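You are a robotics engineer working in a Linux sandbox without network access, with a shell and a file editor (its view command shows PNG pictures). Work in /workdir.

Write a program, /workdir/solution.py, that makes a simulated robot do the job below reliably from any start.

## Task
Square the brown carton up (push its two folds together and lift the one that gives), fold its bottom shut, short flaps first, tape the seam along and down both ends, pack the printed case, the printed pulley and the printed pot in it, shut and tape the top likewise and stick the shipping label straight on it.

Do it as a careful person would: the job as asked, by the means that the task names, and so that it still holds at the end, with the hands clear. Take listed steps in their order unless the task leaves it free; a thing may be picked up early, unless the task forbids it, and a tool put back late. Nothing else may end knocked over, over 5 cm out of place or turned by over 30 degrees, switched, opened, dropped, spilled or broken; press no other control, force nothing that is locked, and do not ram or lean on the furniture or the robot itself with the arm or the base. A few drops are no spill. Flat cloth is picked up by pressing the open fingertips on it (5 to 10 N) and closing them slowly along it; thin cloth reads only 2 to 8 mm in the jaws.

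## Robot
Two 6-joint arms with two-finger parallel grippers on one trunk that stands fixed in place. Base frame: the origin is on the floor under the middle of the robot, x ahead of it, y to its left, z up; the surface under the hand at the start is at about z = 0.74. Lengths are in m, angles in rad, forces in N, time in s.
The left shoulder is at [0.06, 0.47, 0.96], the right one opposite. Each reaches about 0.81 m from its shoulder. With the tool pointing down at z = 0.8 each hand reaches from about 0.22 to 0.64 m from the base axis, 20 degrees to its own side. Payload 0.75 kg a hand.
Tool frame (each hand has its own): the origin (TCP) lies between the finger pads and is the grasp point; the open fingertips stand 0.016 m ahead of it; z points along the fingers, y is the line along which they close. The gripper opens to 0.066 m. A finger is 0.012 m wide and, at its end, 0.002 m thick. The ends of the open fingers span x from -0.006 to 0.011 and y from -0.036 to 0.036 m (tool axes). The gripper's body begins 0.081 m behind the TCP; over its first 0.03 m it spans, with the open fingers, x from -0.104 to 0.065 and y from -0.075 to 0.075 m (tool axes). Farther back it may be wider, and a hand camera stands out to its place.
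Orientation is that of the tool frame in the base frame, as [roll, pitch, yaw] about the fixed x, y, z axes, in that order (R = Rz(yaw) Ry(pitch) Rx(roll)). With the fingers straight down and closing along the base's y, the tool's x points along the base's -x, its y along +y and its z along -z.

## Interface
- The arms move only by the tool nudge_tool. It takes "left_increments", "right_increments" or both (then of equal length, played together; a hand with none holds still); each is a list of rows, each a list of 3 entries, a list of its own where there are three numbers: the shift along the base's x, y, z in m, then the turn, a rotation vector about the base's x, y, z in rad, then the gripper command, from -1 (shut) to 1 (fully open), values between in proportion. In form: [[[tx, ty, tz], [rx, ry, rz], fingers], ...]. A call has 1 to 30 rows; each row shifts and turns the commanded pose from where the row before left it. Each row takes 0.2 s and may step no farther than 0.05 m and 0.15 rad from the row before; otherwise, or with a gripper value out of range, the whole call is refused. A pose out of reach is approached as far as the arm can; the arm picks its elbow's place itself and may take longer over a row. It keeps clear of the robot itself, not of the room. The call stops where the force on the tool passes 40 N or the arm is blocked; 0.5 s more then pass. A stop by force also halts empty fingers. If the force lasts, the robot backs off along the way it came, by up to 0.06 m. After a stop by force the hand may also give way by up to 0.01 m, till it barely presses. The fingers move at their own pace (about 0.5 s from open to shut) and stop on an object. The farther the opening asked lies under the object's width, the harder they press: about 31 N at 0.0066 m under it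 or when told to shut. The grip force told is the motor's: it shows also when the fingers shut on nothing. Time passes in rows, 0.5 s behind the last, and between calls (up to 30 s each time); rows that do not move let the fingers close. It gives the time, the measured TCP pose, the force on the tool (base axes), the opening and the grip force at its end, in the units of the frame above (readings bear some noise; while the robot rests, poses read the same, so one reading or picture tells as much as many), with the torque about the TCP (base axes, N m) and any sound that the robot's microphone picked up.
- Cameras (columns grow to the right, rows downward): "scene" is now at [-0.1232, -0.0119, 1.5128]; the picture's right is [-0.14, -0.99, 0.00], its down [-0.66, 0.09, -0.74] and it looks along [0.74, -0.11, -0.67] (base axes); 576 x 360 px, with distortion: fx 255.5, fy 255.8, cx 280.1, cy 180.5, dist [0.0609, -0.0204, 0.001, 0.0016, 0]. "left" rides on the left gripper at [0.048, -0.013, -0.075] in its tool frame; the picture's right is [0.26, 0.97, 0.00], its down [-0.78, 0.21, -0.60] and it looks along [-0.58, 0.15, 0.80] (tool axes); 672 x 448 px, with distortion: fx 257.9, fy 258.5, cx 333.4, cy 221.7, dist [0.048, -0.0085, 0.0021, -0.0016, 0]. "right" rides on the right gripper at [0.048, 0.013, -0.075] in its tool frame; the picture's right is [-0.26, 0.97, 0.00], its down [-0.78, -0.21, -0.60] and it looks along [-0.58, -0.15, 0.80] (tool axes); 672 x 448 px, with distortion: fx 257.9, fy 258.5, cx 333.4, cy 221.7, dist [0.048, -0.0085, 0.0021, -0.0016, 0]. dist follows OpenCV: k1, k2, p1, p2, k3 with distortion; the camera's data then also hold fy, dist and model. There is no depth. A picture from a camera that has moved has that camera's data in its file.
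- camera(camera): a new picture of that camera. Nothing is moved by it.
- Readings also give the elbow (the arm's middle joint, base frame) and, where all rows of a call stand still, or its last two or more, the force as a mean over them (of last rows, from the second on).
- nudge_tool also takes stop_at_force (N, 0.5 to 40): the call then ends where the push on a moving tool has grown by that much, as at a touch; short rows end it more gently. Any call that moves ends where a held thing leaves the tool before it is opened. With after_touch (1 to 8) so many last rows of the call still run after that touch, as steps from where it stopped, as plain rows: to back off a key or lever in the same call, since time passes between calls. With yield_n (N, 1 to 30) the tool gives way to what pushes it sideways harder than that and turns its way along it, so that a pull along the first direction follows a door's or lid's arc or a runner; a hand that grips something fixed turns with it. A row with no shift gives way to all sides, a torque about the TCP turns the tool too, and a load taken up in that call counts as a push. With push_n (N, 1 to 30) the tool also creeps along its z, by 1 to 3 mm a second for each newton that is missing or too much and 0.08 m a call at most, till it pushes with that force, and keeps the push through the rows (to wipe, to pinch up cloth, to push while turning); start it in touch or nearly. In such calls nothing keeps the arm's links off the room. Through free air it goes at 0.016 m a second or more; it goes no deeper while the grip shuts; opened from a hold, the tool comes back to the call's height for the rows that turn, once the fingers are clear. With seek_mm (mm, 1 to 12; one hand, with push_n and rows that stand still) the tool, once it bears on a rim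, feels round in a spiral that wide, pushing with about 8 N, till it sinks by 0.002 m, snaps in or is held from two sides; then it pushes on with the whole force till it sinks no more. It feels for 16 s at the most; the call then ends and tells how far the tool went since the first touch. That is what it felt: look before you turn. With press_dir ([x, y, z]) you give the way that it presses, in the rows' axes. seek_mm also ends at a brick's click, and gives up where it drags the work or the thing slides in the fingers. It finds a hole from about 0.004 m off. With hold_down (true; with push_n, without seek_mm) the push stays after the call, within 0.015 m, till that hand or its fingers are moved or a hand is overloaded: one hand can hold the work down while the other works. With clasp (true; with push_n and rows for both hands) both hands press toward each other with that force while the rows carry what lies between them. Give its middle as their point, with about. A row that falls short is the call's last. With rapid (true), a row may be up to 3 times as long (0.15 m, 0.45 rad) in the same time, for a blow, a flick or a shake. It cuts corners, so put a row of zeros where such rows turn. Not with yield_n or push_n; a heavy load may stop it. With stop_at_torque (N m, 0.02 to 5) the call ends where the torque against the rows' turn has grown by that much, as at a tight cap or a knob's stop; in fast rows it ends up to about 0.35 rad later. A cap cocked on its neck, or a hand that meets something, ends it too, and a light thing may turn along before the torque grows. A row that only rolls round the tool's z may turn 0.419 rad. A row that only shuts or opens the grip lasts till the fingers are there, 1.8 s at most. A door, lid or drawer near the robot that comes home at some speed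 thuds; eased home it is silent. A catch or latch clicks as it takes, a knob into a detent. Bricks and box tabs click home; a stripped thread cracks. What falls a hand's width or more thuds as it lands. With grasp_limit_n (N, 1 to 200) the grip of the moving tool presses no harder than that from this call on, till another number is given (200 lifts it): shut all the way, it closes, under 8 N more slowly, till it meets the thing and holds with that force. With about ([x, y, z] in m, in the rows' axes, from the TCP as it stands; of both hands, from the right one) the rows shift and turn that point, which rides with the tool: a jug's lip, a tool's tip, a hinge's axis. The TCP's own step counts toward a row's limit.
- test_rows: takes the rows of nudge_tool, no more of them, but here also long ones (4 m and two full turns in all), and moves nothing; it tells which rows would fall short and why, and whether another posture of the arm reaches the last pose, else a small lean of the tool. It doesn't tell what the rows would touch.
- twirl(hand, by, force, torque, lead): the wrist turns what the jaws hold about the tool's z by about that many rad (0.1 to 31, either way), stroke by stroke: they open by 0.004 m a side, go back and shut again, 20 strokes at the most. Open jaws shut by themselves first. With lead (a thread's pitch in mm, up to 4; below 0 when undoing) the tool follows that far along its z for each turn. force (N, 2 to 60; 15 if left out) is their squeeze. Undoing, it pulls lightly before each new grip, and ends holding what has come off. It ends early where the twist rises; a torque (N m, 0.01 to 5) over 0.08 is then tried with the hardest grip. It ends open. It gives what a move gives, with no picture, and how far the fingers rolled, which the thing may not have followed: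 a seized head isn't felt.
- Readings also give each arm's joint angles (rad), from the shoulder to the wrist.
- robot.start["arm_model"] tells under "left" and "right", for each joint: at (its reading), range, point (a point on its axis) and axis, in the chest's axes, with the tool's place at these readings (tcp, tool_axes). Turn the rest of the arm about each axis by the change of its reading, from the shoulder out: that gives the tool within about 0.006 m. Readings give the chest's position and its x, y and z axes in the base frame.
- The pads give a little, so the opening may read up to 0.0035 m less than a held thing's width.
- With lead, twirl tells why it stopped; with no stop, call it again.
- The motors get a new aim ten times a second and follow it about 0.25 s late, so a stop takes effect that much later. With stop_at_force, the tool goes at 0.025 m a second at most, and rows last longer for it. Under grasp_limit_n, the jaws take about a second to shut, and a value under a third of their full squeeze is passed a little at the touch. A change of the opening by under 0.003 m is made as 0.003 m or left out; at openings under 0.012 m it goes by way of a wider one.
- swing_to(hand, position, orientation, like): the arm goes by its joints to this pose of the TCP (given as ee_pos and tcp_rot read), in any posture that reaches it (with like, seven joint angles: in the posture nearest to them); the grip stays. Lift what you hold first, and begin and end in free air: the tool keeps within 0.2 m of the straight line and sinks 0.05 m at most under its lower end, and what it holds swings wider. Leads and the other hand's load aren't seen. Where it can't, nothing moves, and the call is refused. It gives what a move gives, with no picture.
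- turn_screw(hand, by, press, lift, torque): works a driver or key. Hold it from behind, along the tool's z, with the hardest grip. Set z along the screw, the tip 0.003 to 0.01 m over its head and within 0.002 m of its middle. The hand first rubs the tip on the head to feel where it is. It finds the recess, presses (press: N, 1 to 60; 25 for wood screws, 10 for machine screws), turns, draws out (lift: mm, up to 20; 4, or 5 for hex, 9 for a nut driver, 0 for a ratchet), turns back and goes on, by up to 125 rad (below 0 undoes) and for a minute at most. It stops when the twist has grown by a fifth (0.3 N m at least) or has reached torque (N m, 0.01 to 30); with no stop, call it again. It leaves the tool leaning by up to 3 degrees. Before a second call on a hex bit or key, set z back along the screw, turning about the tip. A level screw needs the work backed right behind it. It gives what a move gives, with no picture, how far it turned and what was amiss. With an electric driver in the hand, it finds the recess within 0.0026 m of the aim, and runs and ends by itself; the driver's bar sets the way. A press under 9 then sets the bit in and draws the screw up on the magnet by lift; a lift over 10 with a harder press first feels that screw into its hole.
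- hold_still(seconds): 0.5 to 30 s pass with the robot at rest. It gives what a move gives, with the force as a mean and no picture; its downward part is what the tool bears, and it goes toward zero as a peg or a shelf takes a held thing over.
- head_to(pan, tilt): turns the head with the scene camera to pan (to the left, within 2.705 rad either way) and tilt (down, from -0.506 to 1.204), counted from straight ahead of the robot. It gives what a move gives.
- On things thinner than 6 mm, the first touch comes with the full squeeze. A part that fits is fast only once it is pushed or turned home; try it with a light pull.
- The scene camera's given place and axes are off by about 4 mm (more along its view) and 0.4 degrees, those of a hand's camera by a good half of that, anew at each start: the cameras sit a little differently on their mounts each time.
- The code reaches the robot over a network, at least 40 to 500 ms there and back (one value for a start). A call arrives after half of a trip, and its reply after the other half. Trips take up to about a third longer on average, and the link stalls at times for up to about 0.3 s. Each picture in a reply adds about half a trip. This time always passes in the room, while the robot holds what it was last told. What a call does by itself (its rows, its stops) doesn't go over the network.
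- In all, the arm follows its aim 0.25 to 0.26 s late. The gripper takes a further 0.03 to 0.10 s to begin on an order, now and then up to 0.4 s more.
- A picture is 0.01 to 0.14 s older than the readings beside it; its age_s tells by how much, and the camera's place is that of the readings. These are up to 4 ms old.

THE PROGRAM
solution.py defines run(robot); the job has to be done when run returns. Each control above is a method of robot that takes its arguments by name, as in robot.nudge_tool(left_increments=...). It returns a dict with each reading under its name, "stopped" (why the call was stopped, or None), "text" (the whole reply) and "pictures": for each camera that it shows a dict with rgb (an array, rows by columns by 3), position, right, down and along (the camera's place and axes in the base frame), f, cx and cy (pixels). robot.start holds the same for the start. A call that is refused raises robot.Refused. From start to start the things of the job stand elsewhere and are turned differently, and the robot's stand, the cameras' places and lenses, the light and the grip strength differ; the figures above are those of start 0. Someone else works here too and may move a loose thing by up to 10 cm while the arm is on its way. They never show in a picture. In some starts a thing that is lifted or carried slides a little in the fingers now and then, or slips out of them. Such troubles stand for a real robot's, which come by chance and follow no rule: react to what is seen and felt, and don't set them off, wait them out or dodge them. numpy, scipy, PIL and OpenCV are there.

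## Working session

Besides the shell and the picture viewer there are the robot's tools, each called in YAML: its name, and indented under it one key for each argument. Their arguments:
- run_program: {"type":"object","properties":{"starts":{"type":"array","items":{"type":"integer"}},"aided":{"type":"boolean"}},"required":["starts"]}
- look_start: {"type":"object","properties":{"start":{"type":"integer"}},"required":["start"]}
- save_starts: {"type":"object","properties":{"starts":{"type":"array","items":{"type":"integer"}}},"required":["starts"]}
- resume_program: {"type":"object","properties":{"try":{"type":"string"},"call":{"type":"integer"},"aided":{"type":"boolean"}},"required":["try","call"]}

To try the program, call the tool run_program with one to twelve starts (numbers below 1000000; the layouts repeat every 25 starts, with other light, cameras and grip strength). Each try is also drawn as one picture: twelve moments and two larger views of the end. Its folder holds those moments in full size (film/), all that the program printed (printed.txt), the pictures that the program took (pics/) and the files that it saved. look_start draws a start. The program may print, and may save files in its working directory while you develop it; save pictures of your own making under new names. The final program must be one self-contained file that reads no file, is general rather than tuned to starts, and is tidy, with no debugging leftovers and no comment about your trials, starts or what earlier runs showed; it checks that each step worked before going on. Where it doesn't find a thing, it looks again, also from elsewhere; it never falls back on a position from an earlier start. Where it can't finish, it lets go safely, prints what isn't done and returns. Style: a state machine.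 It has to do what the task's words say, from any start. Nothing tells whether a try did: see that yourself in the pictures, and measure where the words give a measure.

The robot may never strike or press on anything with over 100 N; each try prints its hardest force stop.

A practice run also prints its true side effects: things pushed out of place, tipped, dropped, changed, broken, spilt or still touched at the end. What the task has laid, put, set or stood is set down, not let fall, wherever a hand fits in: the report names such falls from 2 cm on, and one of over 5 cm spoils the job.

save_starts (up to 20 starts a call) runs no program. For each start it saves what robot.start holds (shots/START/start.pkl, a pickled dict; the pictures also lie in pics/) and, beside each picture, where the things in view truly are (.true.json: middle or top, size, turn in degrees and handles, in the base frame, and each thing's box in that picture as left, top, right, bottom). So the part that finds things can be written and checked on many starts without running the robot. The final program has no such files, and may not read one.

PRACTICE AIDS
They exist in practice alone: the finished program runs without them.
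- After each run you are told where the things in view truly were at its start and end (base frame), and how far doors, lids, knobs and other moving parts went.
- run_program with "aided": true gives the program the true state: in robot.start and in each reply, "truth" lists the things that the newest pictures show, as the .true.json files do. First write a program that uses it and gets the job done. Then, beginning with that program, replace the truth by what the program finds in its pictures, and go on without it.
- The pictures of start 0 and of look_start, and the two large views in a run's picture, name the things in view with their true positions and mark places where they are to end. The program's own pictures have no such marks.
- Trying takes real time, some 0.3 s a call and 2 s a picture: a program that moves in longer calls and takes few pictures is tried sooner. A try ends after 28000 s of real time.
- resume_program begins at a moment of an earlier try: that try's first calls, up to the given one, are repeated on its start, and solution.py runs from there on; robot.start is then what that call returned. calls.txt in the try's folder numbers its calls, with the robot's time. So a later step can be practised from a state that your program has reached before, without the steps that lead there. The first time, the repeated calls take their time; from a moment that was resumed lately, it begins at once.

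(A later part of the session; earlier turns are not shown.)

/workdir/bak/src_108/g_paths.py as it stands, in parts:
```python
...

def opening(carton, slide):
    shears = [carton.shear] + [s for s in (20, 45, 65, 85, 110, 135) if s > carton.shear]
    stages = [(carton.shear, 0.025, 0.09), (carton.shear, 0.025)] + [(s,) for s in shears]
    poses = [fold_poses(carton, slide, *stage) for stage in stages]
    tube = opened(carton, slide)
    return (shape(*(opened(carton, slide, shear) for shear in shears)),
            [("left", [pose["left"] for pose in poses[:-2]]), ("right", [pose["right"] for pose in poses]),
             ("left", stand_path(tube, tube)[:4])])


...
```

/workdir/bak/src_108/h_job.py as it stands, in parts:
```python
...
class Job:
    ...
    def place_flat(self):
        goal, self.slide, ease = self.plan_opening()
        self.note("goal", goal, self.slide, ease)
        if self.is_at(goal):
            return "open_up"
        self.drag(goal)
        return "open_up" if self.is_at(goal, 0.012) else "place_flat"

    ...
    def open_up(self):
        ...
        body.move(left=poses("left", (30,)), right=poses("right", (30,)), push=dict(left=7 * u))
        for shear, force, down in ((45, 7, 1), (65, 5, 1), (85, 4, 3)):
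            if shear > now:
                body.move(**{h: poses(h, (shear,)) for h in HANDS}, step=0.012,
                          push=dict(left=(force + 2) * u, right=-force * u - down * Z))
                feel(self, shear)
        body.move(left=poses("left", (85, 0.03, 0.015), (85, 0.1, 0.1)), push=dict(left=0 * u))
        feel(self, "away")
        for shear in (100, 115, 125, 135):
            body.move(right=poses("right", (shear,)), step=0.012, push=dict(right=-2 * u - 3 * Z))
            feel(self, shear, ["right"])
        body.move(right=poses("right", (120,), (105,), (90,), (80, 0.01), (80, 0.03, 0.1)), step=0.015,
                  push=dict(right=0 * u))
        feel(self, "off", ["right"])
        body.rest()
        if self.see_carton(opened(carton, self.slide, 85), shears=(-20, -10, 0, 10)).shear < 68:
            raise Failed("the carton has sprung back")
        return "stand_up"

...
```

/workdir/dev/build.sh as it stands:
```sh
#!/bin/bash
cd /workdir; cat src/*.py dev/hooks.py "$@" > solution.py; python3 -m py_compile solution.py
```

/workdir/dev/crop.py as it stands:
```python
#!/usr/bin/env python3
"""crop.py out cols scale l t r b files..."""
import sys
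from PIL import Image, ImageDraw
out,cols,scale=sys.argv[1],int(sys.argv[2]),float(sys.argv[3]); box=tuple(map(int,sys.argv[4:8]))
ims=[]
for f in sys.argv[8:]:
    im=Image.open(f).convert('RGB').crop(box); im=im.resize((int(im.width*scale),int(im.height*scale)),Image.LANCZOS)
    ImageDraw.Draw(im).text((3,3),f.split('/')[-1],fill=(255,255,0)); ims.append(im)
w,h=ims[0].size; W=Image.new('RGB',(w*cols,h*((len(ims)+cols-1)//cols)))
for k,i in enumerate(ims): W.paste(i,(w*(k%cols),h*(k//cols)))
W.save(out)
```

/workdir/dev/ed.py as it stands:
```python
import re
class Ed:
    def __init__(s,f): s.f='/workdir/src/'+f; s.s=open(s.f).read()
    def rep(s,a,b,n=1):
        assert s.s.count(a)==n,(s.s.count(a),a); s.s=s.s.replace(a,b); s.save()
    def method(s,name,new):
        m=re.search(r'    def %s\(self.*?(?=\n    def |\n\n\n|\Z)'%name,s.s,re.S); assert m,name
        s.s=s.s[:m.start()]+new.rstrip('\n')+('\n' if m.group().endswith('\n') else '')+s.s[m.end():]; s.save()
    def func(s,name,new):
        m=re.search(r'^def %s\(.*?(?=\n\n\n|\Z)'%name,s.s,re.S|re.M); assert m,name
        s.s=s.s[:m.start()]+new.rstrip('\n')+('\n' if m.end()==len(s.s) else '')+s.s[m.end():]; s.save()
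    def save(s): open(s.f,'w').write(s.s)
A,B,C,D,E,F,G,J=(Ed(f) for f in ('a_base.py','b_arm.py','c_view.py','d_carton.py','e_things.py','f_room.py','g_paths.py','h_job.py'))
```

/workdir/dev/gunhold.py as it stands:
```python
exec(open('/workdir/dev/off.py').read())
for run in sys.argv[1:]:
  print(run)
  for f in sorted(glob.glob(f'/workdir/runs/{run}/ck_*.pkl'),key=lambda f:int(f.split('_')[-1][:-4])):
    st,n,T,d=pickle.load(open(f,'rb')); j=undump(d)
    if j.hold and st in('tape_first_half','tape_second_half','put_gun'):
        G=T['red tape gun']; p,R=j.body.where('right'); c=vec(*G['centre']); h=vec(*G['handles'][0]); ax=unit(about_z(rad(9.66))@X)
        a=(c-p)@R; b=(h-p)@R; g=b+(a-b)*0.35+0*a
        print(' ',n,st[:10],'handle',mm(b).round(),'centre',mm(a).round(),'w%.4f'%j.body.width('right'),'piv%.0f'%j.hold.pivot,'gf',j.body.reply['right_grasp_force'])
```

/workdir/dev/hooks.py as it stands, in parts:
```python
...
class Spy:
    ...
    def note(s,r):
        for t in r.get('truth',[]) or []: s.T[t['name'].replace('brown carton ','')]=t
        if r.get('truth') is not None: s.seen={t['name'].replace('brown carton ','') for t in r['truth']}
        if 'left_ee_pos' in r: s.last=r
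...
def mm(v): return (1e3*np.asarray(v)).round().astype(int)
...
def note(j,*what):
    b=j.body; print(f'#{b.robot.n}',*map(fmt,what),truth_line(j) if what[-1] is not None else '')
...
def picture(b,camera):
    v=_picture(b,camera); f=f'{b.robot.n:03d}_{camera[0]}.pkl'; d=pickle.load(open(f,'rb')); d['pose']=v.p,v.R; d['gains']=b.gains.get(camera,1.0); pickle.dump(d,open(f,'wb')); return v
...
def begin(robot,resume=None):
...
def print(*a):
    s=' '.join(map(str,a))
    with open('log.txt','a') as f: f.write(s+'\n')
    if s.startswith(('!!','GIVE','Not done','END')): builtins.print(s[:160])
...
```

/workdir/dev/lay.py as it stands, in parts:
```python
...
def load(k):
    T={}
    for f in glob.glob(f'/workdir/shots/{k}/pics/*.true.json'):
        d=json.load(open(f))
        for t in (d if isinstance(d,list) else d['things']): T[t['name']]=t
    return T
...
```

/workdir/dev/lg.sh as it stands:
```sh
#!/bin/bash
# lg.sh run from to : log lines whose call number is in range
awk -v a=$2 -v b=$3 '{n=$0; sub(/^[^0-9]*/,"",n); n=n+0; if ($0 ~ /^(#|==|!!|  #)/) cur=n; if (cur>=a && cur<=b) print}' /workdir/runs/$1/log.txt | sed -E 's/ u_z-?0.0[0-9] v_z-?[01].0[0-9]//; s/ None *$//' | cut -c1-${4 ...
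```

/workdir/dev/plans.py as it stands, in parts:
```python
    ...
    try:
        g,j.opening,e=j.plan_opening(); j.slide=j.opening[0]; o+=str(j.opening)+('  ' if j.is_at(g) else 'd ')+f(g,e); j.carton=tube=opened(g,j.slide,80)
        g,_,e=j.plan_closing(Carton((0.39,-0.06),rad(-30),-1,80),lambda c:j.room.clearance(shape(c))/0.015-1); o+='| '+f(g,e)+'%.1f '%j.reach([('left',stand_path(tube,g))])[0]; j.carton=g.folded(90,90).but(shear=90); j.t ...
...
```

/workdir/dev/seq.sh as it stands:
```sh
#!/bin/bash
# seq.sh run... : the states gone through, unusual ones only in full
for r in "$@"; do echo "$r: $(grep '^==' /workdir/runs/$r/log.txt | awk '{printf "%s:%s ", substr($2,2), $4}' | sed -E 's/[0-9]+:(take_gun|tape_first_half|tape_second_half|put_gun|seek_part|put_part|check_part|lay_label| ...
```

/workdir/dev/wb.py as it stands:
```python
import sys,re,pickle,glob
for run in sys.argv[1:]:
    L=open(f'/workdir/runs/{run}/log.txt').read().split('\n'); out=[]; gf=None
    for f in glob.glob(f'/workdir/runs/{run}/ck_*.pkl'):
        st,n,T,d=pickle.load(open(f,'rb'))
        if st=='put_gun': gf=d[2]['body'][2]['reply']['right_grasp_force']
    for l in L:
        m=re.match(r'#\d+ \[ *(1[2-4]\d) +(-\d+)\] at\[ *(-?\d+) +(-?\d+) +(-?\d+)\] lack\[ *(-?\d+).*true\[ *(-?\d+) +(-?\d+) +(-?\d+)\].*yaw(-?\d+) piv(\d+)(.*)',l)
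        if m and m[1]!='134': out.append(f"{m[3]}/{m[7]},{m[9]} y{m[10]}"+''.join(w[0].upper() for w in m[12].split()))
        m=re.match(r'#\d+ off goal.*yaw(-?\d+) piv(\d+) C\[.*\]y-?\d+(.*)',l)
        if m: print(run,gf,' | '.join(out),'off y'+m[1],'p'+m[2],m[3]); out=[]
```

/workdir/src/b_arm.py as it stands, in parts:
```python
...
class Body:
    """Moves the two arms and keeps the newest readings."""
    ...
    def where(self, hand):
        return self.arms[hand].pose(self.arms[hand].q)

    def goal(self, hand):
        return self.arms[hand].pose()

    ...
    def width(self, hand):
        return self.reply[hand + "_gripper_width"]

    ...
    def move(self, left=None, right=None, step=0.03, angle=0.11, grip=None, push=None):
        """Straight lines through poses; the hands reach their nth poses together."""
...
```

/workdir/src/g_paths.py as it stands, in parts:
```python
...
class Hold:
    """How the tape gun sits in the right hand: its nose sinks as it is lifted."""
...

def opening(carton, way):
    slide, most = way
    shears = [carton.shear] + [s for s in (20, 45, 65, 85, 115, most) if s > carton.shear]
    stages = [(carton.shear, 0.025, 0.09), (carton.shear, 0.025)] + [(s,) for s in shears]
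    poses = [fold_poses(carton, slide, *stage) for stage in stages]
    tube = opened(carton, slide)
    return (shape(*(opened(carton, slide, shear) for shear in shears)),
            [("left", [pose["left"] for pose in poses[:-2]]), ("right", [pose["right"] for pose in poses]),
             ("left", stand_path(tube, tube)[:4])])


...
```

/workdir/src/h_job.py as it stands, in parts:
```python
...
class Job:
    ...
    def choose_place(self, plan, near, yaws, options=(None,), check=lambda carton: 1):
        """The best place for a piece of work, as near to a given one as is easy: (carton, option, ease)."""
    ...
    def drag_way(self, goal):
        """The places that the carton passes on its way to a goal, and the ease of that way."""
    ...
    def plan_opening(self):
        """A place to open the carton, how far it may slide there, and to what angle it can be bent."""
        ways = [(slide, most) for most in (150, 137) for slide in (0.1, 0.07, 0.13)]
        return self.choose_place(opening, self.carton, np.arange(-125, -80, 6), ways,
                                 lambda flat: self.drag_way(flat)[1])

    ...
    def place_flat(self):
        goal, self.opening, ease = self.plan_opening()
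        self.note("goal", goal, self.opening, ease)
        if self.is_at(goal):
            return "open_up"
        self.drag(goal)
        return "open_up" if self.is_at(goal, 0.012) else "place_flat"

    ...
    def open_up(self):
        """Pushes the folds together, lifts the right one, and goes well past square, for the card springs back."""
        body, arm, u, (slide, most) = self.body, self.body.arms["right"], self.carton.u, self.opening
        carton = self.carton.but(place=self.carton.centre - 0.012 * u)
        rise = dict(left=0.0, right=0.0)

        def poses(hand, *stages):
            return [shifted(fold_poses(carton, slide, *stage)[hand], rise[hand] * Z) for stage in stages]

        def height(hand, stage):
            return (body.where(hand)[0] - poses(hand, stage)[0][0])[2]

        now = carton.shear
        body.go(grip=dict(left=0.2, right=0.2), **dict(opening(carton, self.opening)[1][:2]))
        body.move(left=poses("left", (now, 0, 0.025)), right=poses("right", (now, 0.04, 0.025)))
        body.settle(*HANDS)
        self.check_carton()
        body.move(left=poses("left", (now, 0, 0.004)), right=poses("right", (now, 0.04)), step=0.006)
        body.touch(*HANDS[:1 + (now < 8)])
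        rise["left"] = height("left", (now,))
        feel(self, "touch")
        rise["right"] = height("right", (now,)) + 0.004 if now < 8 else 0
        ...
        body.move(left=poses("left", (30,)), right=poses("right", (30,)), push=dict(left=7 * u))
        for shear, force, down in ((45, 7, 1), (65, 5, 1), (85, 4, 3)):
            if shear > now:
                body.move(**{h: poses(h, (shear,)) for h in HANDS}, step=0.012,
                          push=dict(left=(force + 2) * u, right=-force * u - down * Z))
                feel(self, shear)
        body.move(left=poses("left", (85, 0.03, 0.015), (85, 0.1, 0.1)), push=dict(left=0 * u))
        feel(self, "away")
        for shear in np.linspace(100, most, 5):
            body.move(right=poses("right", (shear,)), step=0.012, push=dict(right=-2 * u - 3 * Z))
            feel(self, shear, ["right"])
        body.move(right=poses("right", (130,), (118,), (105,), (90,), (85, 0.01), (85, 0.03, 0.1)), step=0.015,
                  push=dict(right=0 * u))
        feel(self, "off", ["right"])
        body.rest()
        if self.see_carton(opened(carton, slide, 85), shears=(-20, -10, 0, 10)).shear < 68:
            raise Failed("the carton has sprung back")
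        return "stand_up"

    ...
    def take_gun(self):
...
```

```bash
cd /workdir; dev/seq.sh 109_start1 109_start9; dev/lg.sh 109_start1 135 190 150; cat /tmp/plans.txt | cut -c1-30 | tr '\n' ' '
```

```text
109_start1: 29:place_flat 29:open_up 59:recover 68:take_stock 70:stand_up 88:place_open 99:place_open 110:fold_short 125:fold_long 160:aim_gun 188:recover 203:check_tape 209:fold_long 246:aim_gun 267:recover 282:check_tape 288:fold_long 325:aim_gun 346:recover 361:check_tape 367:fold_long 403:aim_gun 468:check_tape 474:fold_long 512:aim_gun 536:recover 
109_start9: 29:place_flat 29:open_up 57:recover 66:take_stock 68:stand_up 86:place_open 86:fold_short 99:fold_long 133:aim_gun 156:recover 172:check_tape 179:fold_long 215:aim_gun 277:check_tape 283:turn_over 313:place_open 314:pick_part 338:pick_part 363:pick_part 387:place_open 401:fold_short 417:fold_long 455:aim_gun 515:check_tape 521:fold_long 556:aim_gun 616:check_tape 622:fold_long 641:recover 648:take_stock 650:fold_long 689:aim_gun 749:check_tape 755:fold_long 794:aim_gun 854:check_tape 860:fold_long 896:aim_gun 959:check_tape 965:fold_long 1002:aim_gun 1024:recover 1039:check_tape 1045:fold_long 
#135 near l:lag[-3  0  0] F[-2  2 12] r:lag[-1 -2  1] F[ 6  4 20]  T:[408 -67 866] y-25 s88 B92/92/90/90 T-0/?/0/4
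#138 both l:lag[-5  3  0] F[-4  2 27] r:lag[-2 -3  1] F[ 1 -1 20]  T:[407 -69 866] y-25 s88 B95/92/90/90
#140 held l:lag[-6  0 -1] F[-4  4 21] r:lag[-1  0  0] F[-4  1 -6]  T:[406 -71 866] y-25 s88 B95/92/90/90
#141 see C[401 -69]y-24s88 0.436  T:[406 -72 866] y-25 s88 B?/?/90/90
== #141 t=259 take_gun
#144 gun [ 1 -5  0] -1.31 [0.487, -0.476, 0.769] -1
#148 gun [-1 -3  0] -1.65 [0.487, -0.476, 0.769] -1
#150 gun width 0.0244 12.6
== #160 t=295 aim_gun
#161 seam C[399 -73]y-25s88 0.366  T:[407 -72 866] y-25 s88 B95/92/90/90
#162 [-150   35] at[-147    2   31] lack[-2 -1  2] st0 true[-146   30   27] lean7 side-10 yaw0 piv47
#163 sight [ 0 20 17] -7.03 1.04
#164 [-150   35] at[-147    1   40] lack[-4 -2 -1] st0 true[-147    8   14] lean8 side-4 yaw0 piv47
#165 sight [ 0  5 -4] -3.24 1.05
#166 [-150   35] at[-149   -1   38] lack[-4 -2 -3] st0 true[-149    2   14] lean8 side-1 yaw-1 piv48
#167 sight [  0   2 -23] -0.541 1.09
#168 [-150   35] at[-149   -1   35] lack[-5 -1 -3] st0 true[-147   -2   35] lean7 side0 yaw1 piv48
#169 sight [0 1 0] -0.541 1.15
== #169 t=302 tape_first_half
#170 [-150  -38] at[-151    0  -37] lack[-5 -1 -3] st0 true[-150    0  -39] lean-1 side-0 yaw0 piv48
#171 [-145  -38] at[-143   -1  -46] lack[-6  0  2] st0 true[-142    0  -48] lean-2 side1 yaw-0 piv48
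#172 [-126  -38] at[-124    0  -40] lack[-1 -1  3] st0 true[-128   -4  -46] lean-0 side1 yaw4 piv47 rip
#173 [-126  -34] at[-120   -3  -38] lack[3 1 6] st0 true[-130   -7  -44] lean1 side2 yaw2 piv47
#174 [-126  -22] at[-118    0  -15] lack[5 1 1] st0 true[-129  -14  -18] lean2 side3 yaw8 piv45 rip
#175 [-126  -10] at[-117    1   -6] lack[ 7  1 -1] st0 true[-128  -12  -10] lean3 side3 yaw6 piv45
#176 [-126   -4] at[-115   -1   -2] lack[ 9  1 -2] st0 true[-129  -14   -8] lean3 side3 yaw7 piv45
#177 [-126    0] at[-114   -1   -2] lack[10  2 -1] st0 true[-129  -13   -7] lean3 side3 yaw7 piv45
#178 [-126    4] at[-110    3    8] lack[12  0 -3] st0 true[-126  -10    3] lean3 side3 yaw7 piv44
#179 [-126    8] at[-106    2   10] lack[15 -1 -4] st0 true[-117  -26    7] lean1 side6 yaw12 piv41
#180 [-100   10] at[-97   1   9] lack[-2 -2 -4] st0 true[-117  -24    7] lean6 side6 yaw9 piv42
#181 [-95  12] at[-98 -10  -1] lack[ 0  4 -8] st0 true[-128  -36   -1] lean9 side9 yaw10 piv42
#182 sight [  0 -30   0] 7.03 0.458
#183 [-70  12] at[-89 -14 -18] lack[ 11  12 -21] st8 true[-126  -35  -13] lean18 side9 yaw-1 piv43
#184 sight [  0 -33   0] 9.73 0.649
#185 [-35  12] at[-60  -8 -25] lack[ 25  17 -25] st8 true[-129  -46  -13] lean24 side16 yaw8 piv39
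#186 sight [  0 -35   0] 8.65 0.395
#187 [ 0 12] at[-13  -2 -22] lack[ 25  18 -25] st8 true[-115  -47   12] lean38 side21 yaw8 piv35
#188 sight [  0 -48   0] 16.8 0.199
!! FAILED 188 tape_first_half the tape gun's roller is not where it should be
== #188 t=322 recover
  #189>> heard: snap
== #189 t=325 put_gun
 0 (0.1, 150)d 41,-9,-95:0.4    1 (0.1, 150)  45,-9,-88:1.0    2 (0.13, 150)  47,-5,-107:0.4  3 (0.1, 137)  45,-7,-108:0.7   4 (0.07, 150)  41,-14,-106:0.  5 (0.1, 150)d 38,-2,-95:-0.1   6 (0.1, 150)d 41,-6,-95:0.2    7 (0.07, 150)d 38,-20,-97:0.2  8 (0.1, 150)d 43,-11,-89:0.6   9 (0.1, 150)  40,-18,-89:0.8  10 (0.1, 150)d 45,-10,-98:0.1  11 (0.1, 150)d 36,-8,-107:0.9  12 (0.1, 150)d 40,-12,-101:0.2 13 (0.1, 150)d 41,-7,-91:0.5   14 (0.13, 137)  48,-6,-101:0.4 15 (0.1, 150)d 47,-10,-89:-0.1 16 (0.07, 150)  35,-15,-107:0. 17 (0.1, 150)d 43,-7,-90:1.0   18 (0.13, 150)d 42,-4,-98:1.0  19 (0.13, 150)d 38,1,-95:0.8   20 (0.1, 150)  41,-8,-108:1.0  21 (0.1, 150)d 41,-10,-95:0.8  22 (0.1, 150)d 44,-10,-101:0.2 23 (0.1, 150)d 41,-7,-101:1.0  24 (0.07, 150)d 42,-19,-95:0.4 
```

```bash
cd /workdir; cat > /tmp/e.py <<'E'
exec(open('/workdir/dev/ed.py').read())
G.rep('''def opening(carton, way):
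    slide, most = way
    shears = [carton.shear] + [s for s in (20, 45, 65, 85, 115, most) if s > carton.shear]
''','''def opening(carton, slide):
    shears = [carton.shear] + [s for s in (20, 45, 65, 85, 110, 135) if s > carton.shear]
''')
J.rep('''        """A place to open the carton, how far it may slide there, and to what angle it can be bent."""
        ways = [(slide, most) for most in (150, 137) for slide in (0.1, 0.07, 0.13)]
        return self.choose_place(opening, self.carton, np.arange(-125, -80, 6), ways,
                                 lambda flat: self.drag_way(flat)[1])''','''        """A place to open the carton, and how far it may slide there."""
        return self.choose_place(opening, self.carton, np.arange(-125, -80, 6), (0.1, 0.07, 0.13),
                                 lambda flat: self.drag_way(flat)[1])''')
J.rep('''        goal, self.opening, ease = self.plan_opening()
        self.note("goal", goal, self.opening, ease)''','''        goal, self.slide, ease = self.plan_opening()
        self.note("goal", goal, self.slide, ease)''')
J.rep('''        body, arm, u, (slide, most) = self.body, self.body.arms["right"], self.carton.u, self.opening
''','''        body, arm, u, slide = self.body, self.body.arms["right"], self.carton.u, self.slide
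''')
J.rep("opening(carton, self.opening)[1][:2]","opening(carton, slide)[1][:2]")
J.rep("for shear in np.linspace(100, most, 5):","for shear in (100, 115, 125, 135):")
J.rep('poses("right", (130,), (118,), (105,), (90,), (85, 0.01), (85, 0.03, 0.1))','poses("right", (120,), (105,), (90,), (80, 0.01), (80, 0.03, 0.1))')
E
python3 /tmp/e.py; sed -i 's/g,j.opening,e=j.plan_opening(); j.slide=j.opening\[0\]; o+=str(j.opening)+/g,j.slide,e=j.plan_opening(); o+=/' dev/plans.py; python3 dev/gunhold.py 109_start1 109_start8 109_start9 | cut -c1-110 | head -24
cat > /tmp/y.py <<'E'
def run(robot):
    j,st=begin(robot,('109_start1',141)); b=j.body; arm=b.arms['right']
    class Stop(Exception): pass
    g0=Body.grip
    def grip(b,**k):
        g0(b,**k)
        if k.get('squeeze')==14: raise Stop
    Body.grip=grip
    try: j.take_gun()
    except Stop: pass
    p0,R0=b.goal('right'); j.hold=Hold()
    for h in (0,0.02,0.04,0.06,0.08,0.1,0.12,0.14,0.16,0.18,0.2):
        arm.load=min(2.5,h*100),j.hold.middle
        b.move(right=(p0+h*Z,R0),step=0.012); b.picture('right'); G=b.robot.T['red tape gun']
        builtins.print(h,mm(b.where('right')[0]-p0),G['tilt'],mm(G['centre']),mm(G['handles'][0]),b.width('right'))
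E
dev/build.sh /tmp/y.py
```

```text
109_start1
  169 tape_first handle [ -9.   1. -23.] centre [ 53. -15.  46.] w0.0218 piv48 gf 20.0
  189 put_gun handle [  2.  -1. -22.] centre [ 68. -14.  46.] w0.0193 piv48 gf 21.9
  251 tape_first handle [-19.   2. -28.] centre [ 50. -15.  36.] w0.0216 piv43 gf 20.9
  268 put_gun handle [-12.   3. -26.] centre [ 53. -15.  40.] w0.0216 piv43 gf 20.7
  330 tape_first handle [-20.   3. -27.] centre [ 49. -16.  37.] w0.0218 piv44 gf 20.6
  347 put_gun handle [-15.   3. -26.] centre [ 52. -15.  40.] w0.0216 piv44 gf 20.4
  410 tape_first handle [-16.   1. -32.] centre [ 48. -17.  36.] w0.0218 piv45 gf 19.9
  433 tape_secon handle [-17.   1. -32.] centre [ 51. -13.  34.] w0.0218 piv45 gf 20.5
  454 put_gun handle [-12.  -0. -34.] centre [ 61. -10.  25.] w0.0199 piv45 gf 20.8
  517 tape_first handle [-13.   3. -23.] centre [ 54. -16.  41.] w0.0216 piv44 gf 20.4
109_start8
  163 tape_first handle [-20.   7. -22.] centre [ 53. -11.  36.] w0.0216 piv39 gf 32.5
  191 tape_secon handle [-18.   8. -20.] centre [56. -9. 37.] w0.0216 piv39 gf 32.2
  212 put_gun handle [-15.   8. -24.] centre [56. -2. 39.] w0.0228 piv39 gf 32.9
  411 tape_first handle [-20.   8. -23.] centre [ 51. -10.  37.] w0.0216 piv40 gf 31.9
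  439 tape_secon handle [-16.   8. -22.] centre [53. -9. 40.] w0.0216 piv40 gf 32.3
  460 put_gun handle [-15.   8. -26.] centre [55. -3. 38.] w0.0226 piv40 gf 32.8
  526 tape_first handle [-20.   7. -24.] centre [ 51. -10.  37.] w0.0216 piv41 gf 32.3
  551 tape_secon handle [-18.   8. -25.] centre [50. -9. 41.] w0.0216 piv41 gf 32.3
  573 put_gun handle [-14.   8. -26.] centre [54. -3. 40.] w0.0228 piv41 gf 33.5
  634 tape_first handle [-20.   7. -23.] centre [ 51. -11.  39.] w0.0216 piv41 gf 32.0
  656 tape_secon handle [-16.   7. -22.] centre [ 50. -10.  43.] w0.0216 piv41 gf 32.4
  676 put_gun handle [-14.   7. -26.] centre [52. -2. 42.] w0.0228 piv41 gf 32.8
```

resume_program:
  try: "runs/109_start1"
  call: 141
  aided: true

```text
start 1: the program ran to its end; ended at 291 s after 32 calls; force stops 3, the hardest at 40 N; side effects: carton back bottom is still touched; carton front bottom is still touched; pc gun is still touched; picture: runs/110_start1/film.png
truly, at the start (base frame, m): brown carton middle [0.452, -0.015, 0.742], turned -88.0 degrees; printed case middle [0.542, 0.395, 0.763], turned -153.0 degrees; brown carton inside top [0.407, -0.016, 0.818], turned -88.0 degrees; printed pulley middle [0.576, 0.306, 0.764], turned -159.0 degrees; printed pot middle [0.609, 0.218, 0.769], turned -159.0 degrees; shipping label middle [0.654, -0.294, 0.815], turned -97.0 degrees; brown carton back bottom flap middle [0.368, -0.168, 0.751], turned to 0.0 degrees (shut 90.0, open 0.0); brown carton back wall middle [0.457, -0.165, 0.751], turned to 178.0 degrees (shut 90.0, open 0.0); brown carton front bottom flap middle [0.363, -0.018, 0.742], turned to 0.0 degrees (shut 90.0, open 0.0); brown carton left bottom flap middle [0.366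, 0.017, 0.748], turned to 0.0 degrees (shut 90.0, open 0.0); brown carton left wall middle [0.451, 0.02, 0.748], turned to 2.0 degrees (shut 90.0, open 0.0); parts board middle [0.576, 0.306, 0.744], turned -159.0 degrees; brown carton back top flap middle [0.546, -0.162, 0.751], turned to 0.0 degrees (shut 90.0, open 0.0); brown carton left top flap middle [0.535, 0.023, 0.748], turned to 0.0 degrees (shut 90.0, open 0.0); brown carton front top flap middle [0.541, -0.012, 0.742], turned to 0.0 degrees (shut 90.0, open 0.0)
truly, at the end (base frame, m): brown carton middle [0.372, -0.14, 0.866], turned -25.0 degrees; printed case middle [0.542, 0.395, 0.763], turned -153.0 degrees; brown carton inside top [0.404, -0.071, 0.911], turned -25.0 degrees; printed pulley middle [0.576, 0.306, 0.764], turned -159.0 degrees; printed pot middle [0.609, 0.218, 0.769], turned -159.0 degrees; shipping label middle [0.654, -0.294, 0.815], turned -97.0 degrees; brown carton left bottom flap middle [0.339, -0.042, 0.91], turned to 95.2 degrees (shut 90.0, open 0.0); brown carton left wall middle [0.306, -0.024, 0.866], turned to 87.6 degrees (shut 90.0, open 0.0); red tape gun middle [0.477, -0.465, 0.927], turned 6.0 degrees; brown carton front bottom flap middle [0.388, -0.105, 0.917], turned to 90.5 degrees (shut 90.0, open 0.0); brown carton back bottom flap middle [0.426, -0.038, 0.917], turned to 90.4 degrees (shut 90.0, open 0.0); brown carton back wall middle [0.442, -0.003, 0.866], turned to 92.4 degrees (shut 90.0, open 0.0); brown carton left top flap middle [0.306, -0.024, 0.781], turned to -0.0 degrees (shut 90.0, open 0.0); brown carton front top flap middle [0.373, -0.138, 0.778], turned to 2.9 degrees (shut 90.0, open 0.0); brown carton back top flap middle [0.442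, -0.004, 0.778], turned to 0.9 degrees (shut 90.0, open 0.0); brown carton right top flap middle [0.508, -0.119, 0.782], turned to -0.0 degrees (shut 90.0, open 0.0)
truly, parts that move: brown carton back bottom flap turns from 90 (shut) to 0 (open) degrees: 0 at the start, -5.7 to 90.4 on the way, 90.4 at the end; brown carton back wall turns from 90 (shut) to 0 (open) degrees: 178 at the start, 45 to 178 on the way, 92.4 at the end; brown carton front bottom flap turns from 90 (shut) to 0 (open) degrees: 0 at the start, -1.5 to 90.5 on the way, 90.5 at the end; brown carton left bottom flap turns from 90 (shut) to 0 (open) degrees: 0 at the start, -1.1 to 172 on the way, 95.2 at the end; brown carton left wall turns from 90 (shut) to 0 (open) degrees: 2 at the start, 2 to 135 on the way, 87.6 at the end; brown carton back top flap turns from 90 (shut) to 0 (open) degrees: 0 at the start, -0.6 to 4.3 on the way, 0.9 at the end; brown carton left top flap turns from 90 (shut) to 0 (open) degrees: 0 at the start, 0 to 0 on the way, -0 at the end; brown carton front top flap turns from 90 (shut) to 0 (open) degrees: 0 at the start, -0.6 to 2.9 on the way, 2.9 at the end
0 [-2  1 -2] 0 [ 487 -473  769] [ 393 -486  769] 0.0244
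0.02 [-1  1 19] 10 [ 486 -465  781] [ 395 -489  794] 0.023
0.04 [ 1  1 39] 16 [ 486 -463  795] [ 399 -491  819] 0.0224
0.06 [ 1  1 60] 21 [ 485 -462  810] [ 401 -491  844] 0.0224
0.08 [ 2  1 79] 27 [ 485 -462  824] [ 405 -490  868] 0.0224
0.1 [  1   1 100] 34 [ 482 -463  839] [ 408 -489  893] 0.0224
0.12 [  1   1 119] 42 [ 480 -464  853] [ 414 -488  916] 0.0224
0.14 [  0   1 137] 48 [ 477 -464  866] [ 417 -488  936] 0.0224
0.16 [  1   1 158] 48 [ 477 -465  887] [ 417 -488  957] 0.0224
0.18 [  1   1 178] 48 [ 478 -465  907] [ 418 -488  977] 0.0224
0.2 [  1   0 197] 48 [ 477 -465  927] [ 418 -488  997] 0.0224
```

```bash
cd /workdir; grep -h ' tape \[' runs/109_start{1,2,6,8,9}/log.txt | cut -c1-100; python3 dev/wb.py 109_start8 109_start9 109_start6; cat dev/tp.py
```

```text
#209 tape [-14 -15   0   0   0   0   0   0   0   0   0   0   0   1   1   0]  T:[ 406 -132  866] y-54
#288 tape [22 25  0  0  0  0  0  0  0  0  0  0  0  1  2  0]  T:[ 406 -128  866] y-55 s88 u_z0.00 v_z
#367 tape [23 23  0 -1  0  0  0  0  0  0  0  0  0  2  2 -1]  T:[ 408 -127  866] y-55 s88 u_z0.00 v_z
#474 tape [22 24 27 26 26 26 26 26 26 25 25 25 25 25  4  1]  T:[ 409 -127  866] y-56 s88 u_z0.00 v_z
#208 tape [22 20 -1  1  1  1  4 10  5  0 -1  1  1  0  0  1] 
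#316 tape [23 20 27 26 25 25 25 26 25 24 24 24 24 24  4  0] 
#394 tape [23 21 27 25 25 25 24 25 25 25 23 24 24 25  9  1] 
#210 tape [18 17 29 26 27 27  1  0 -1  0  0 -1  0 -1  1  0] 
#323 tape [ 8 14 29 26 26 26 26 26 26 26 25 25 24 26 28 27] 
#232 tape [16 16 26 25 25 26 25 25 25 24 24 25 24 24 32 28]  T:[378 -85 867] y-30 s88 u_z0.00 v_z-1.
#482 tape [18 -1 17 25 24 24 23 24 24 23 23 23 23 22 24 23] 
#593 tape [ 7  0 17 25 24 24 23 24 23 23 23 23 23 22 24 23] 
#696 tape [ 9 13 12 25 25 24 24 23 23 23 23 23 23 24 25 23] 
#179 tape [19 19 25  1  0  0  0 -1  0 -1  1 -1  1  0  1  2] 
#283 tape [20 21 27 28 28 27 25 25 26 26 26 26 25 26 31 31] 
#521 tape [20 14 25 28 27 29 28 27 25 27 25 25 27 23 23  4] 
#622 tape [29 20 25 27 28 28 25 29 27 27 25 26 25 26 18  3] 
#755 tape [24 18 25 28 28 26 28 26 26 28 27 25 27 26 25  4] 
#860 tape [26 17 27 27 27 27 26 27 28 28 25 26 24 28 23  1] 
#965 tape [28 17 27 29 26 27 27 27 27 27 30 26 24 27 25  1] 
#1045 tape [21 19 28 28 27 29 28 27 26 29 27 26 24 26 23  1] 
109_start8 32.8 135/125,-46 y0 | 124/124,-48 y-3R | 125/124,-44 y-6 | 124/123,-37 y-6SR | 124/123,-51 y-5R | 124/125,-68 y-5 | 141/153,-78 y-5 off y1 p42 
109_start8 32.8 132/125,-45 y1 | 125/124,-45 y1R | 123/125,-42 y-3 | 123/127,-33 y-5R | 123/125,-43 y-4R | 122/124,-63 y-4SR | 139/154,-74 y-4 off y-0 p43  snap
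109_start8 32.8 136/125,-47 y4 | 126/124,-49 y-0R | 129/124,-38 y-2SR | 130/126,-33 y-1S | 129/125,-45 y-1R | 130/123,-61 y-2SR | 149/155,-75 y-1 off y3 p45 
109_start8 32.8 129/123,-14 y5 | 126/124,-21 y4R | 123/125,-23 y3 | 120/123,-20 y2R | 120/124,-23 y2 | 120/124,-40 y2R | 137/155,-54 y2 off y4 p46 
109_start9 33.3 137/124,-25 y-0 | 126/122,-28 y-3R | 126/124,-24 y-7 | 126/123,-17 y-7R | 125/122,-30 y-7R | 125/124,-47 y-7R | 143/145,-54 y-3 off y2 p45  snap
109_start9 33.3 128/134,-17 y0 | 123/123,-9 y1 | 120/124,-11 y-1R | 115/124,-13 y-2 | 114/124,-21 y-2 | 113/125,-40 y-3 | 139/165,-56 y-3 off y1 p42 
109_start9 33.3 133/123,-22 y8 | 125/124,-26 y5 | 122/123,-23 y2 | 122/123,-21 y2 | 120/123,-29 y2 | 121/122,-47 y2 | 139/150,-60 y3S off y5 p39 
109_start9 33.3 134/123,-20 y7 | 125/122,-25 y3 | 123/121,-22 y1 | 123/122,-20 y-0 | 123/121,-28 y0 | 122/122,-46 y0 | 138/144,-55 y3 off y7 p42 
109_start9 33.3 135/124,-19 y8 | 124/122,-26 y5 | 123/121,-23 y2 | 124/122,-20 y2 | 123/121,-28 y2 | 123/120,-43 y3 | 143/150,-59 y6 off y10 p44 
109_start9 33.3 130/122,-22 y4 | 123/123,-24 y2 | 125/124,-21 y0 | 124/124,-20 y-1 | 123/123,-27 y-1 | 123/123,-43 y-1 | 141/149,-54 y-0 off y-2 p39 
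109_start6 25.0 133/123,-45 y-2 | 127/123,-51 y-5RS | 126/127,-46 y-8 | 126/126,-41 y-8 | 125/125,-51 y-9 | 125/124,-69 y-8 | 140/151,-79 y-8 off y-9 p39 
import re,sys
for r in sys.argv[1:]:
    o=''
    for l in open(f'/workdir/runs/{r}/log.txt'):
        m=re.match(r'#(\d+) \[ *(-?\d+) +12\] at\[(.*?)\] lack\[(.*?)\] st(\S+) true\[(.*?)\] lean(\S+) side(\S+) yaw(\S+) piv(\d+)(.*)',l)
        if m and -96<=int(m[2])<=50:
            t=m[6].split(); o+=f"{t[0]},{t[1]},{t[2]} k{m[4].split()[2]} s{m[8]} {m[11].replace(' rip','r').replace(' snap','S')}".ljust(20)+'|'
            if m[2]=='-95': o=f'{r[-2:]} {m[1]} '+o
        if ' tape [' in l: print(o,'GAP' if min(map(int,l.split('[')[1].split(']')[0].split()))<6 else ''); o=''
```

```bash
cd /workdir; dev/seq.sh 109_start8; dev/lg.sh 109_start8 404 461 120 | sed -E 's/ +/ /g; s/\[ /[/g; s/lean/L/; s/side/S/; s/yaw/Y/; s/piv/P/'
```

```text
109_start8: 29:place_flat 29:open_up 73:recover 82:take_stock 84:stand_up 106:place_open 106:fold_short 121:fold_long 156:aim_gun 226:check_tape 232:turn_over 263:place_open 278:pick_part 305:pick_part 326:pick_part 352:place_open 352:fold_short 368:fold_long 406:aim_gun 475:check_tape 482:fold_long 521:aim_gun 587:check_tape 593:fold_long 629:aim_gun 690:check_tape 696:place_shut 704:take_label 738:None 
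== #406 t=734 aim_gun
#407 seam C[337 15]y-33s89 0.38 T:[342 17 792] y148 s88 T93/93/90/90
#408 [-150 35] at[-153 5 41] lack[2 -3 -4] st0 true[-148 4 38] L8 S-3 Y1 P39 snap
#409 sight [0 1 16] -2.7 1.12
#410 [-150 35] at[-151 1 38] lack[3 -3 -5] st0 true[-147 2 20] L8 S-1 Y-1 P40
#411 sight [0 -1 0] 0 1.14
== #411 t=738 tape_first_half
#412 [-150 -38] at[-153 1 -34] lack[5 -4 -8] st0 true[-146 0 -54] L-0 S-1 Y-0 P40
#413 [-145 -38] at[-144 1 -40] lack[4 -5 -6] st0 true[-137 -4 -60] L-0 S-0 Y1 P39
#414 [-126 -38] at[-130 -3 -44] lack[-1 -3 -3] st0 true[-127 -1 -65] L2 S-1 Y-0 P40 rip
#415 [-126 -34] at[-129 -1 -35] lack[-2 -2 -2] st0 true[-127 0 -57] L2 S-1 Y2 P40
#416 [-126 -22] at[-129 0 -26] lack[-3 -2 0] st0 true[-128 0 -48] L2 S-1 Y2 P40
#417 [-126 -10] at[-129 0 -12] lack[-3 -2 1] st0 true[-130 3 -34] L2 S-1 Y-0 P41
#418 [-126 -4] at[-128 0 -6] lack[-3 -2 2] st0 true[-130 3 -28] L2 S-1 Y-0 P40
#419 [-126 0] at[-128 0 -1] lack[-3 -2 3] st0 true[-129 3 -24] L2 S-1 Y-0 P40
#420 [-126 4] at[-128 0 6] lack[-3 -2 2] st0 true[-128 2 -17] L2 S-1 Y2 P40
#421 [-126 8] at[-128 1 8] lack[-3 -3 2] st0 true[-128 1 -14] L2 S-1 Y2 P40
#422 [-126 12] at[-128 -1 11] lack[-3 -2 2] st0 true[-130 1 -11] L2 S-1 Y3 P40
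#423 [-126 16] at[-128 1 18] lack[-3 -3 1] st0 true[-128 2 -5] L2 S-1 Y2 P40
#424 [-126 20] at[-124 1 25] lack[-1 -3 -2] st0 true[-125 8 2] L1 S-2 Y-2 P41
#425 [-126 24] at[-125 1 26] lack[-1 -4 -3] st0 true[-123 5 4] L1 S-2 Y1 P41
#426 [-126 28] at[-124 0 28] lack[0 -4 -3] st0 true[-122 5 5] L0 S-2 Y1 P41
#427 [-126 32] at[-116 -1 32] lack[5 -4 -3] st0 true[-96 15 13] L-6 S-2 Y-10 P43
#428 [-100 32] at[-94 3 31] lack[-4 -6 -2] st0 true[-80 12 10] L-1 S-3 Y-3 P42
 #429>> heard: snap, rip
#429 [-95 12] at[-94 3 30] lack[-4 -7 11] st0 true[-83 10 9] L-1 S-4 Y-2 P41 snap rip
#430 sight [0 8 0] -3.24 0.638
#431 [-70 12] at[-79 -9 31] lack[1 -2 16] st-8 true[-71 4 10] L6 S-4 Y8 P44 rip
#432 sight [0 4 0] -3.24 0.574
#433 [-35 12] at[-40 -6 32] lack[4 1 18] st-4 true[-31 4 10] L3 S-3 Y6 P43 rip
#434 sight [0 9 0] -3.24 0.653
#435 [0 12] at[-4 2 31] lack[6 0 19] st-8 true[2 11 10] L6 S-2 Y9 P42 rip
#436 sight [0 12 0] -1.62 0.68
#437 [35 12] at[33 0 31] lack[8 0 19] st-8 true[41 10 10] L9 S-2 Y8 P42 rip
#438 sight [0 10 0] -1.08 0.696
#439 [35 12] at[35 1 31] lack[7 -1 19] st-8 true[43 10 10] L9 S-2 Y9 P42
== #439 t=772 tape_second_half
#443 [50 12] at[54 0 31] lack[5 -1 19] st-8 true[63 7 10] L22 S-1 Y10 P42 rip
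#444 [60 12] at[60 1 33] lack[5 -2 20] st-8 true[70 6 10] L34 S-0 Y9 P41 rip
#445 [70 12] at[72 0 34] lack[4 -2 21] st-8 true[79 6 11] L45 S0 Y9 P41
#446 [80 12] at[80 -1 34] lack[4 -1 21] st-8 true[88 5 11] L45 S0 Y9 P41 rip
#447 [90 12] at[91 -1 33] lack[4 -1 21] st-8 true[98 3 12] L45 S0 Y8 P40
#448 [97 12] at[98 -1 34] lack[3 0 22] st-8 true[105 4 12] L45 S-0 Y8 P40
#449 [104 12] at[116 -6 18] lack[-4 3 12] st-8 true[128 -3 -9] L41 S-0 Y7 P40
#450 [134 -24] at[135 8 -18] lack[-1 -2 -4] st0 true[125 11 -28] L50 S-1 Y0 P40
#451 [130 -24] at[132 3 -33] lack[-2 -3 1] st0 true[125 4 -45] L49 S0 Y1 P40
#452 [126 -24] at[125 0 -26] lack[-1 -3 2] st0 true[124 6 -45] L47 S-1 Y1 P41 rip
#453 [126 -22] at[123 -1 -21] lack[-2 -3 2] st0 true[125 3 -42] L46 S-3 Y-3 P40
#454 [126 -14] at[123 2 -11] lack[-2 -4 0] st0 true[127 4 -33] L45 S-4 Y-5 P39 rip
#455 [126 -30] at[123 3 -22] lack[-2 -5 -5] st0 true[125 5 -43] L46 S-4 Y-4 P39 rip
 #456>> heard: snap, rip
#456 [126 -44] at[122 1 -42] lack[-3 -6 -6] st0 true[124 2 -63] L46 S-4 Y-4 P39 snap rip
#457 [144 -44] at[139 1 -43] lack[0 -6 -6] st0 true[154 3 -74] L42 S-3 Y-4 P39
 #459>> heard: snap
#460 off goal[144 0 52] read[140 12 68] true[155 24 42] L28 S-5 Y-0 P43 C[-4 5]y1 snap
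== #460 t=809 put_gun
```

```bash
cd /workdir; sed -n 1,14p src/e_things.py; sed -n '/^def tape_on/,$p' src/e_things.py; python3 dev/crop.py /tmp/m.png 2 1.5 130 0 560 300 runs/109_start8/409_l.png runs/109_start8/411_l.png runs/109_start1/163_l.png runs/109_start1/169_l.png; python3 -c "
import pickle;print(pickle.load(open('runs/109_start8/409_l.pkl','rb'))['T']['red tape gun'])"
```

```text
# ---------------------------------------------------------------- the other things

HUES = {"gun": (0, 7, 125), "pulley": (68, 20, 80), "case": (107, 10, 110), "pot": (131, 12, 90)}
PART_SIZES = {"case": (0.081, 0.053, 0.028), "pulley": (0.052, 0.052, 0.03), "pot": (0.054, 0.054, 0.04)}
PART_GIRTH = {"case": (0.001, 0.027), "pulley": (0.001, 0.019), "pot": (0.012, 0.036)}    # heights of full width
PART_FOOT = TABLE + 0.009
LABEL_SIZE, FEEDER_TOP = (0.114, 0.076), TABLE + 0.075
# The tape gun's axes: x toward its nose, z along its roll.
HUB, HANDLE, ROLLER = vec(0.035, 0.008, 0), vec(-0.094, -0.016, 0), vec(0.141, -0.05, 0)


def coloured(view, name):
def tape_on(view, points, across):
    """For each point, how much more the card looks like tape there than to both sides of it."""
    colour = view.sample(points[:, None] + np.arange(-0.06, 0.0601, 0.004)[:, None] * across).astype(np.float32) + 4
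    tint = (colour[..., 0] - colour[..., 2]) / (colour[..., 0] + colour[..., 2])
    return np.median(tint[:, 12:19], 1) - np.median(np.hstack([tint[:, :5], tint[:, -5:]]), 1)


def find_seam(view, carton):
    """The shut carton, put right sideways and in its bearing by the dark line between its flaps."""
    along = np.arange(-0.11, 0.07, 0.003)
    points = carton.lid + along[:, None, None] * carton.u + np.arange(-0.04, 0.0401, 0.0005)[:, None] * carton.n
    shade = np.log(view.sample(points).astype(np.float32).sum(2) + 20)
    dark = np.clip(np.minimum(np.roll(shade, 6, 1), np.roll(shade, -6, 1)) - shade, 0, 0.4)
    score, aside, slope = max(
        (dark[np.arange(len(along)), np.rint(80 + (aside + slope * along) / 0.0005).astype(int)].mean(), aside, slope)
        for aside in np.arange(-0.02, 0.0201, 0.0005) for slope in np.arange(-0.14, 0.141, 0.005))
    return carton.but(place=carton.centre + aside * carton.n, yaw=carton.yaw + slope), score


def find_roller(view, carton, near, reach):
    """Middle of the roller, seen from ahead, near a place; it may be so much higher or lower.

    Also gives the gun's lean to the left, from the place of the roll over it, and a score.
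    """
    step = 0.001
    plane = amber(view.sample(grid(near + 0.06 * Z, Z, carton.n, (0.22, 0.16), step)))
    window = np.r_[np.full(6, -1 / 12), np.full(48, 1 / 48), np.full(6, -1 / 12)][None]
    strip = cv2.filter2D(plane, -1, window, borderType=cv2.BORDER_CONSTANT)
    rows = np.arange(50 - int(reach / step), 51 + int(reach / step))
    scores = np.array([strip[k - 4:k + 25].mean(0) + 0.5 * (strip[k - 10:k - 4].mean(0) - strip[k - 18:k - 12].mean(0))
                       * (reach > 0) for k in rows])
    k, middle = np.unravel_index(scores.argmax(), scores.shape)
    roll = strip[rows[k] + 80:rows[k] + 130].mean(0).argmax()
    return (near + step * ((rows[k] - 50) * Z + (middle - 80.5) * carton.n), (roll - middle) * step / 0.106,
            scores.max())
{'name': 'red tape gun', 'centre': [0.491, -0.082, 1.031], 'size': [0.307, 0.125, 0.058], 'yaw': -9.0, 'tilt': 93, 'foot_top_z': [0.87, 1.193], 'handles': [[0.464, -0.071, 1.122]]}
```

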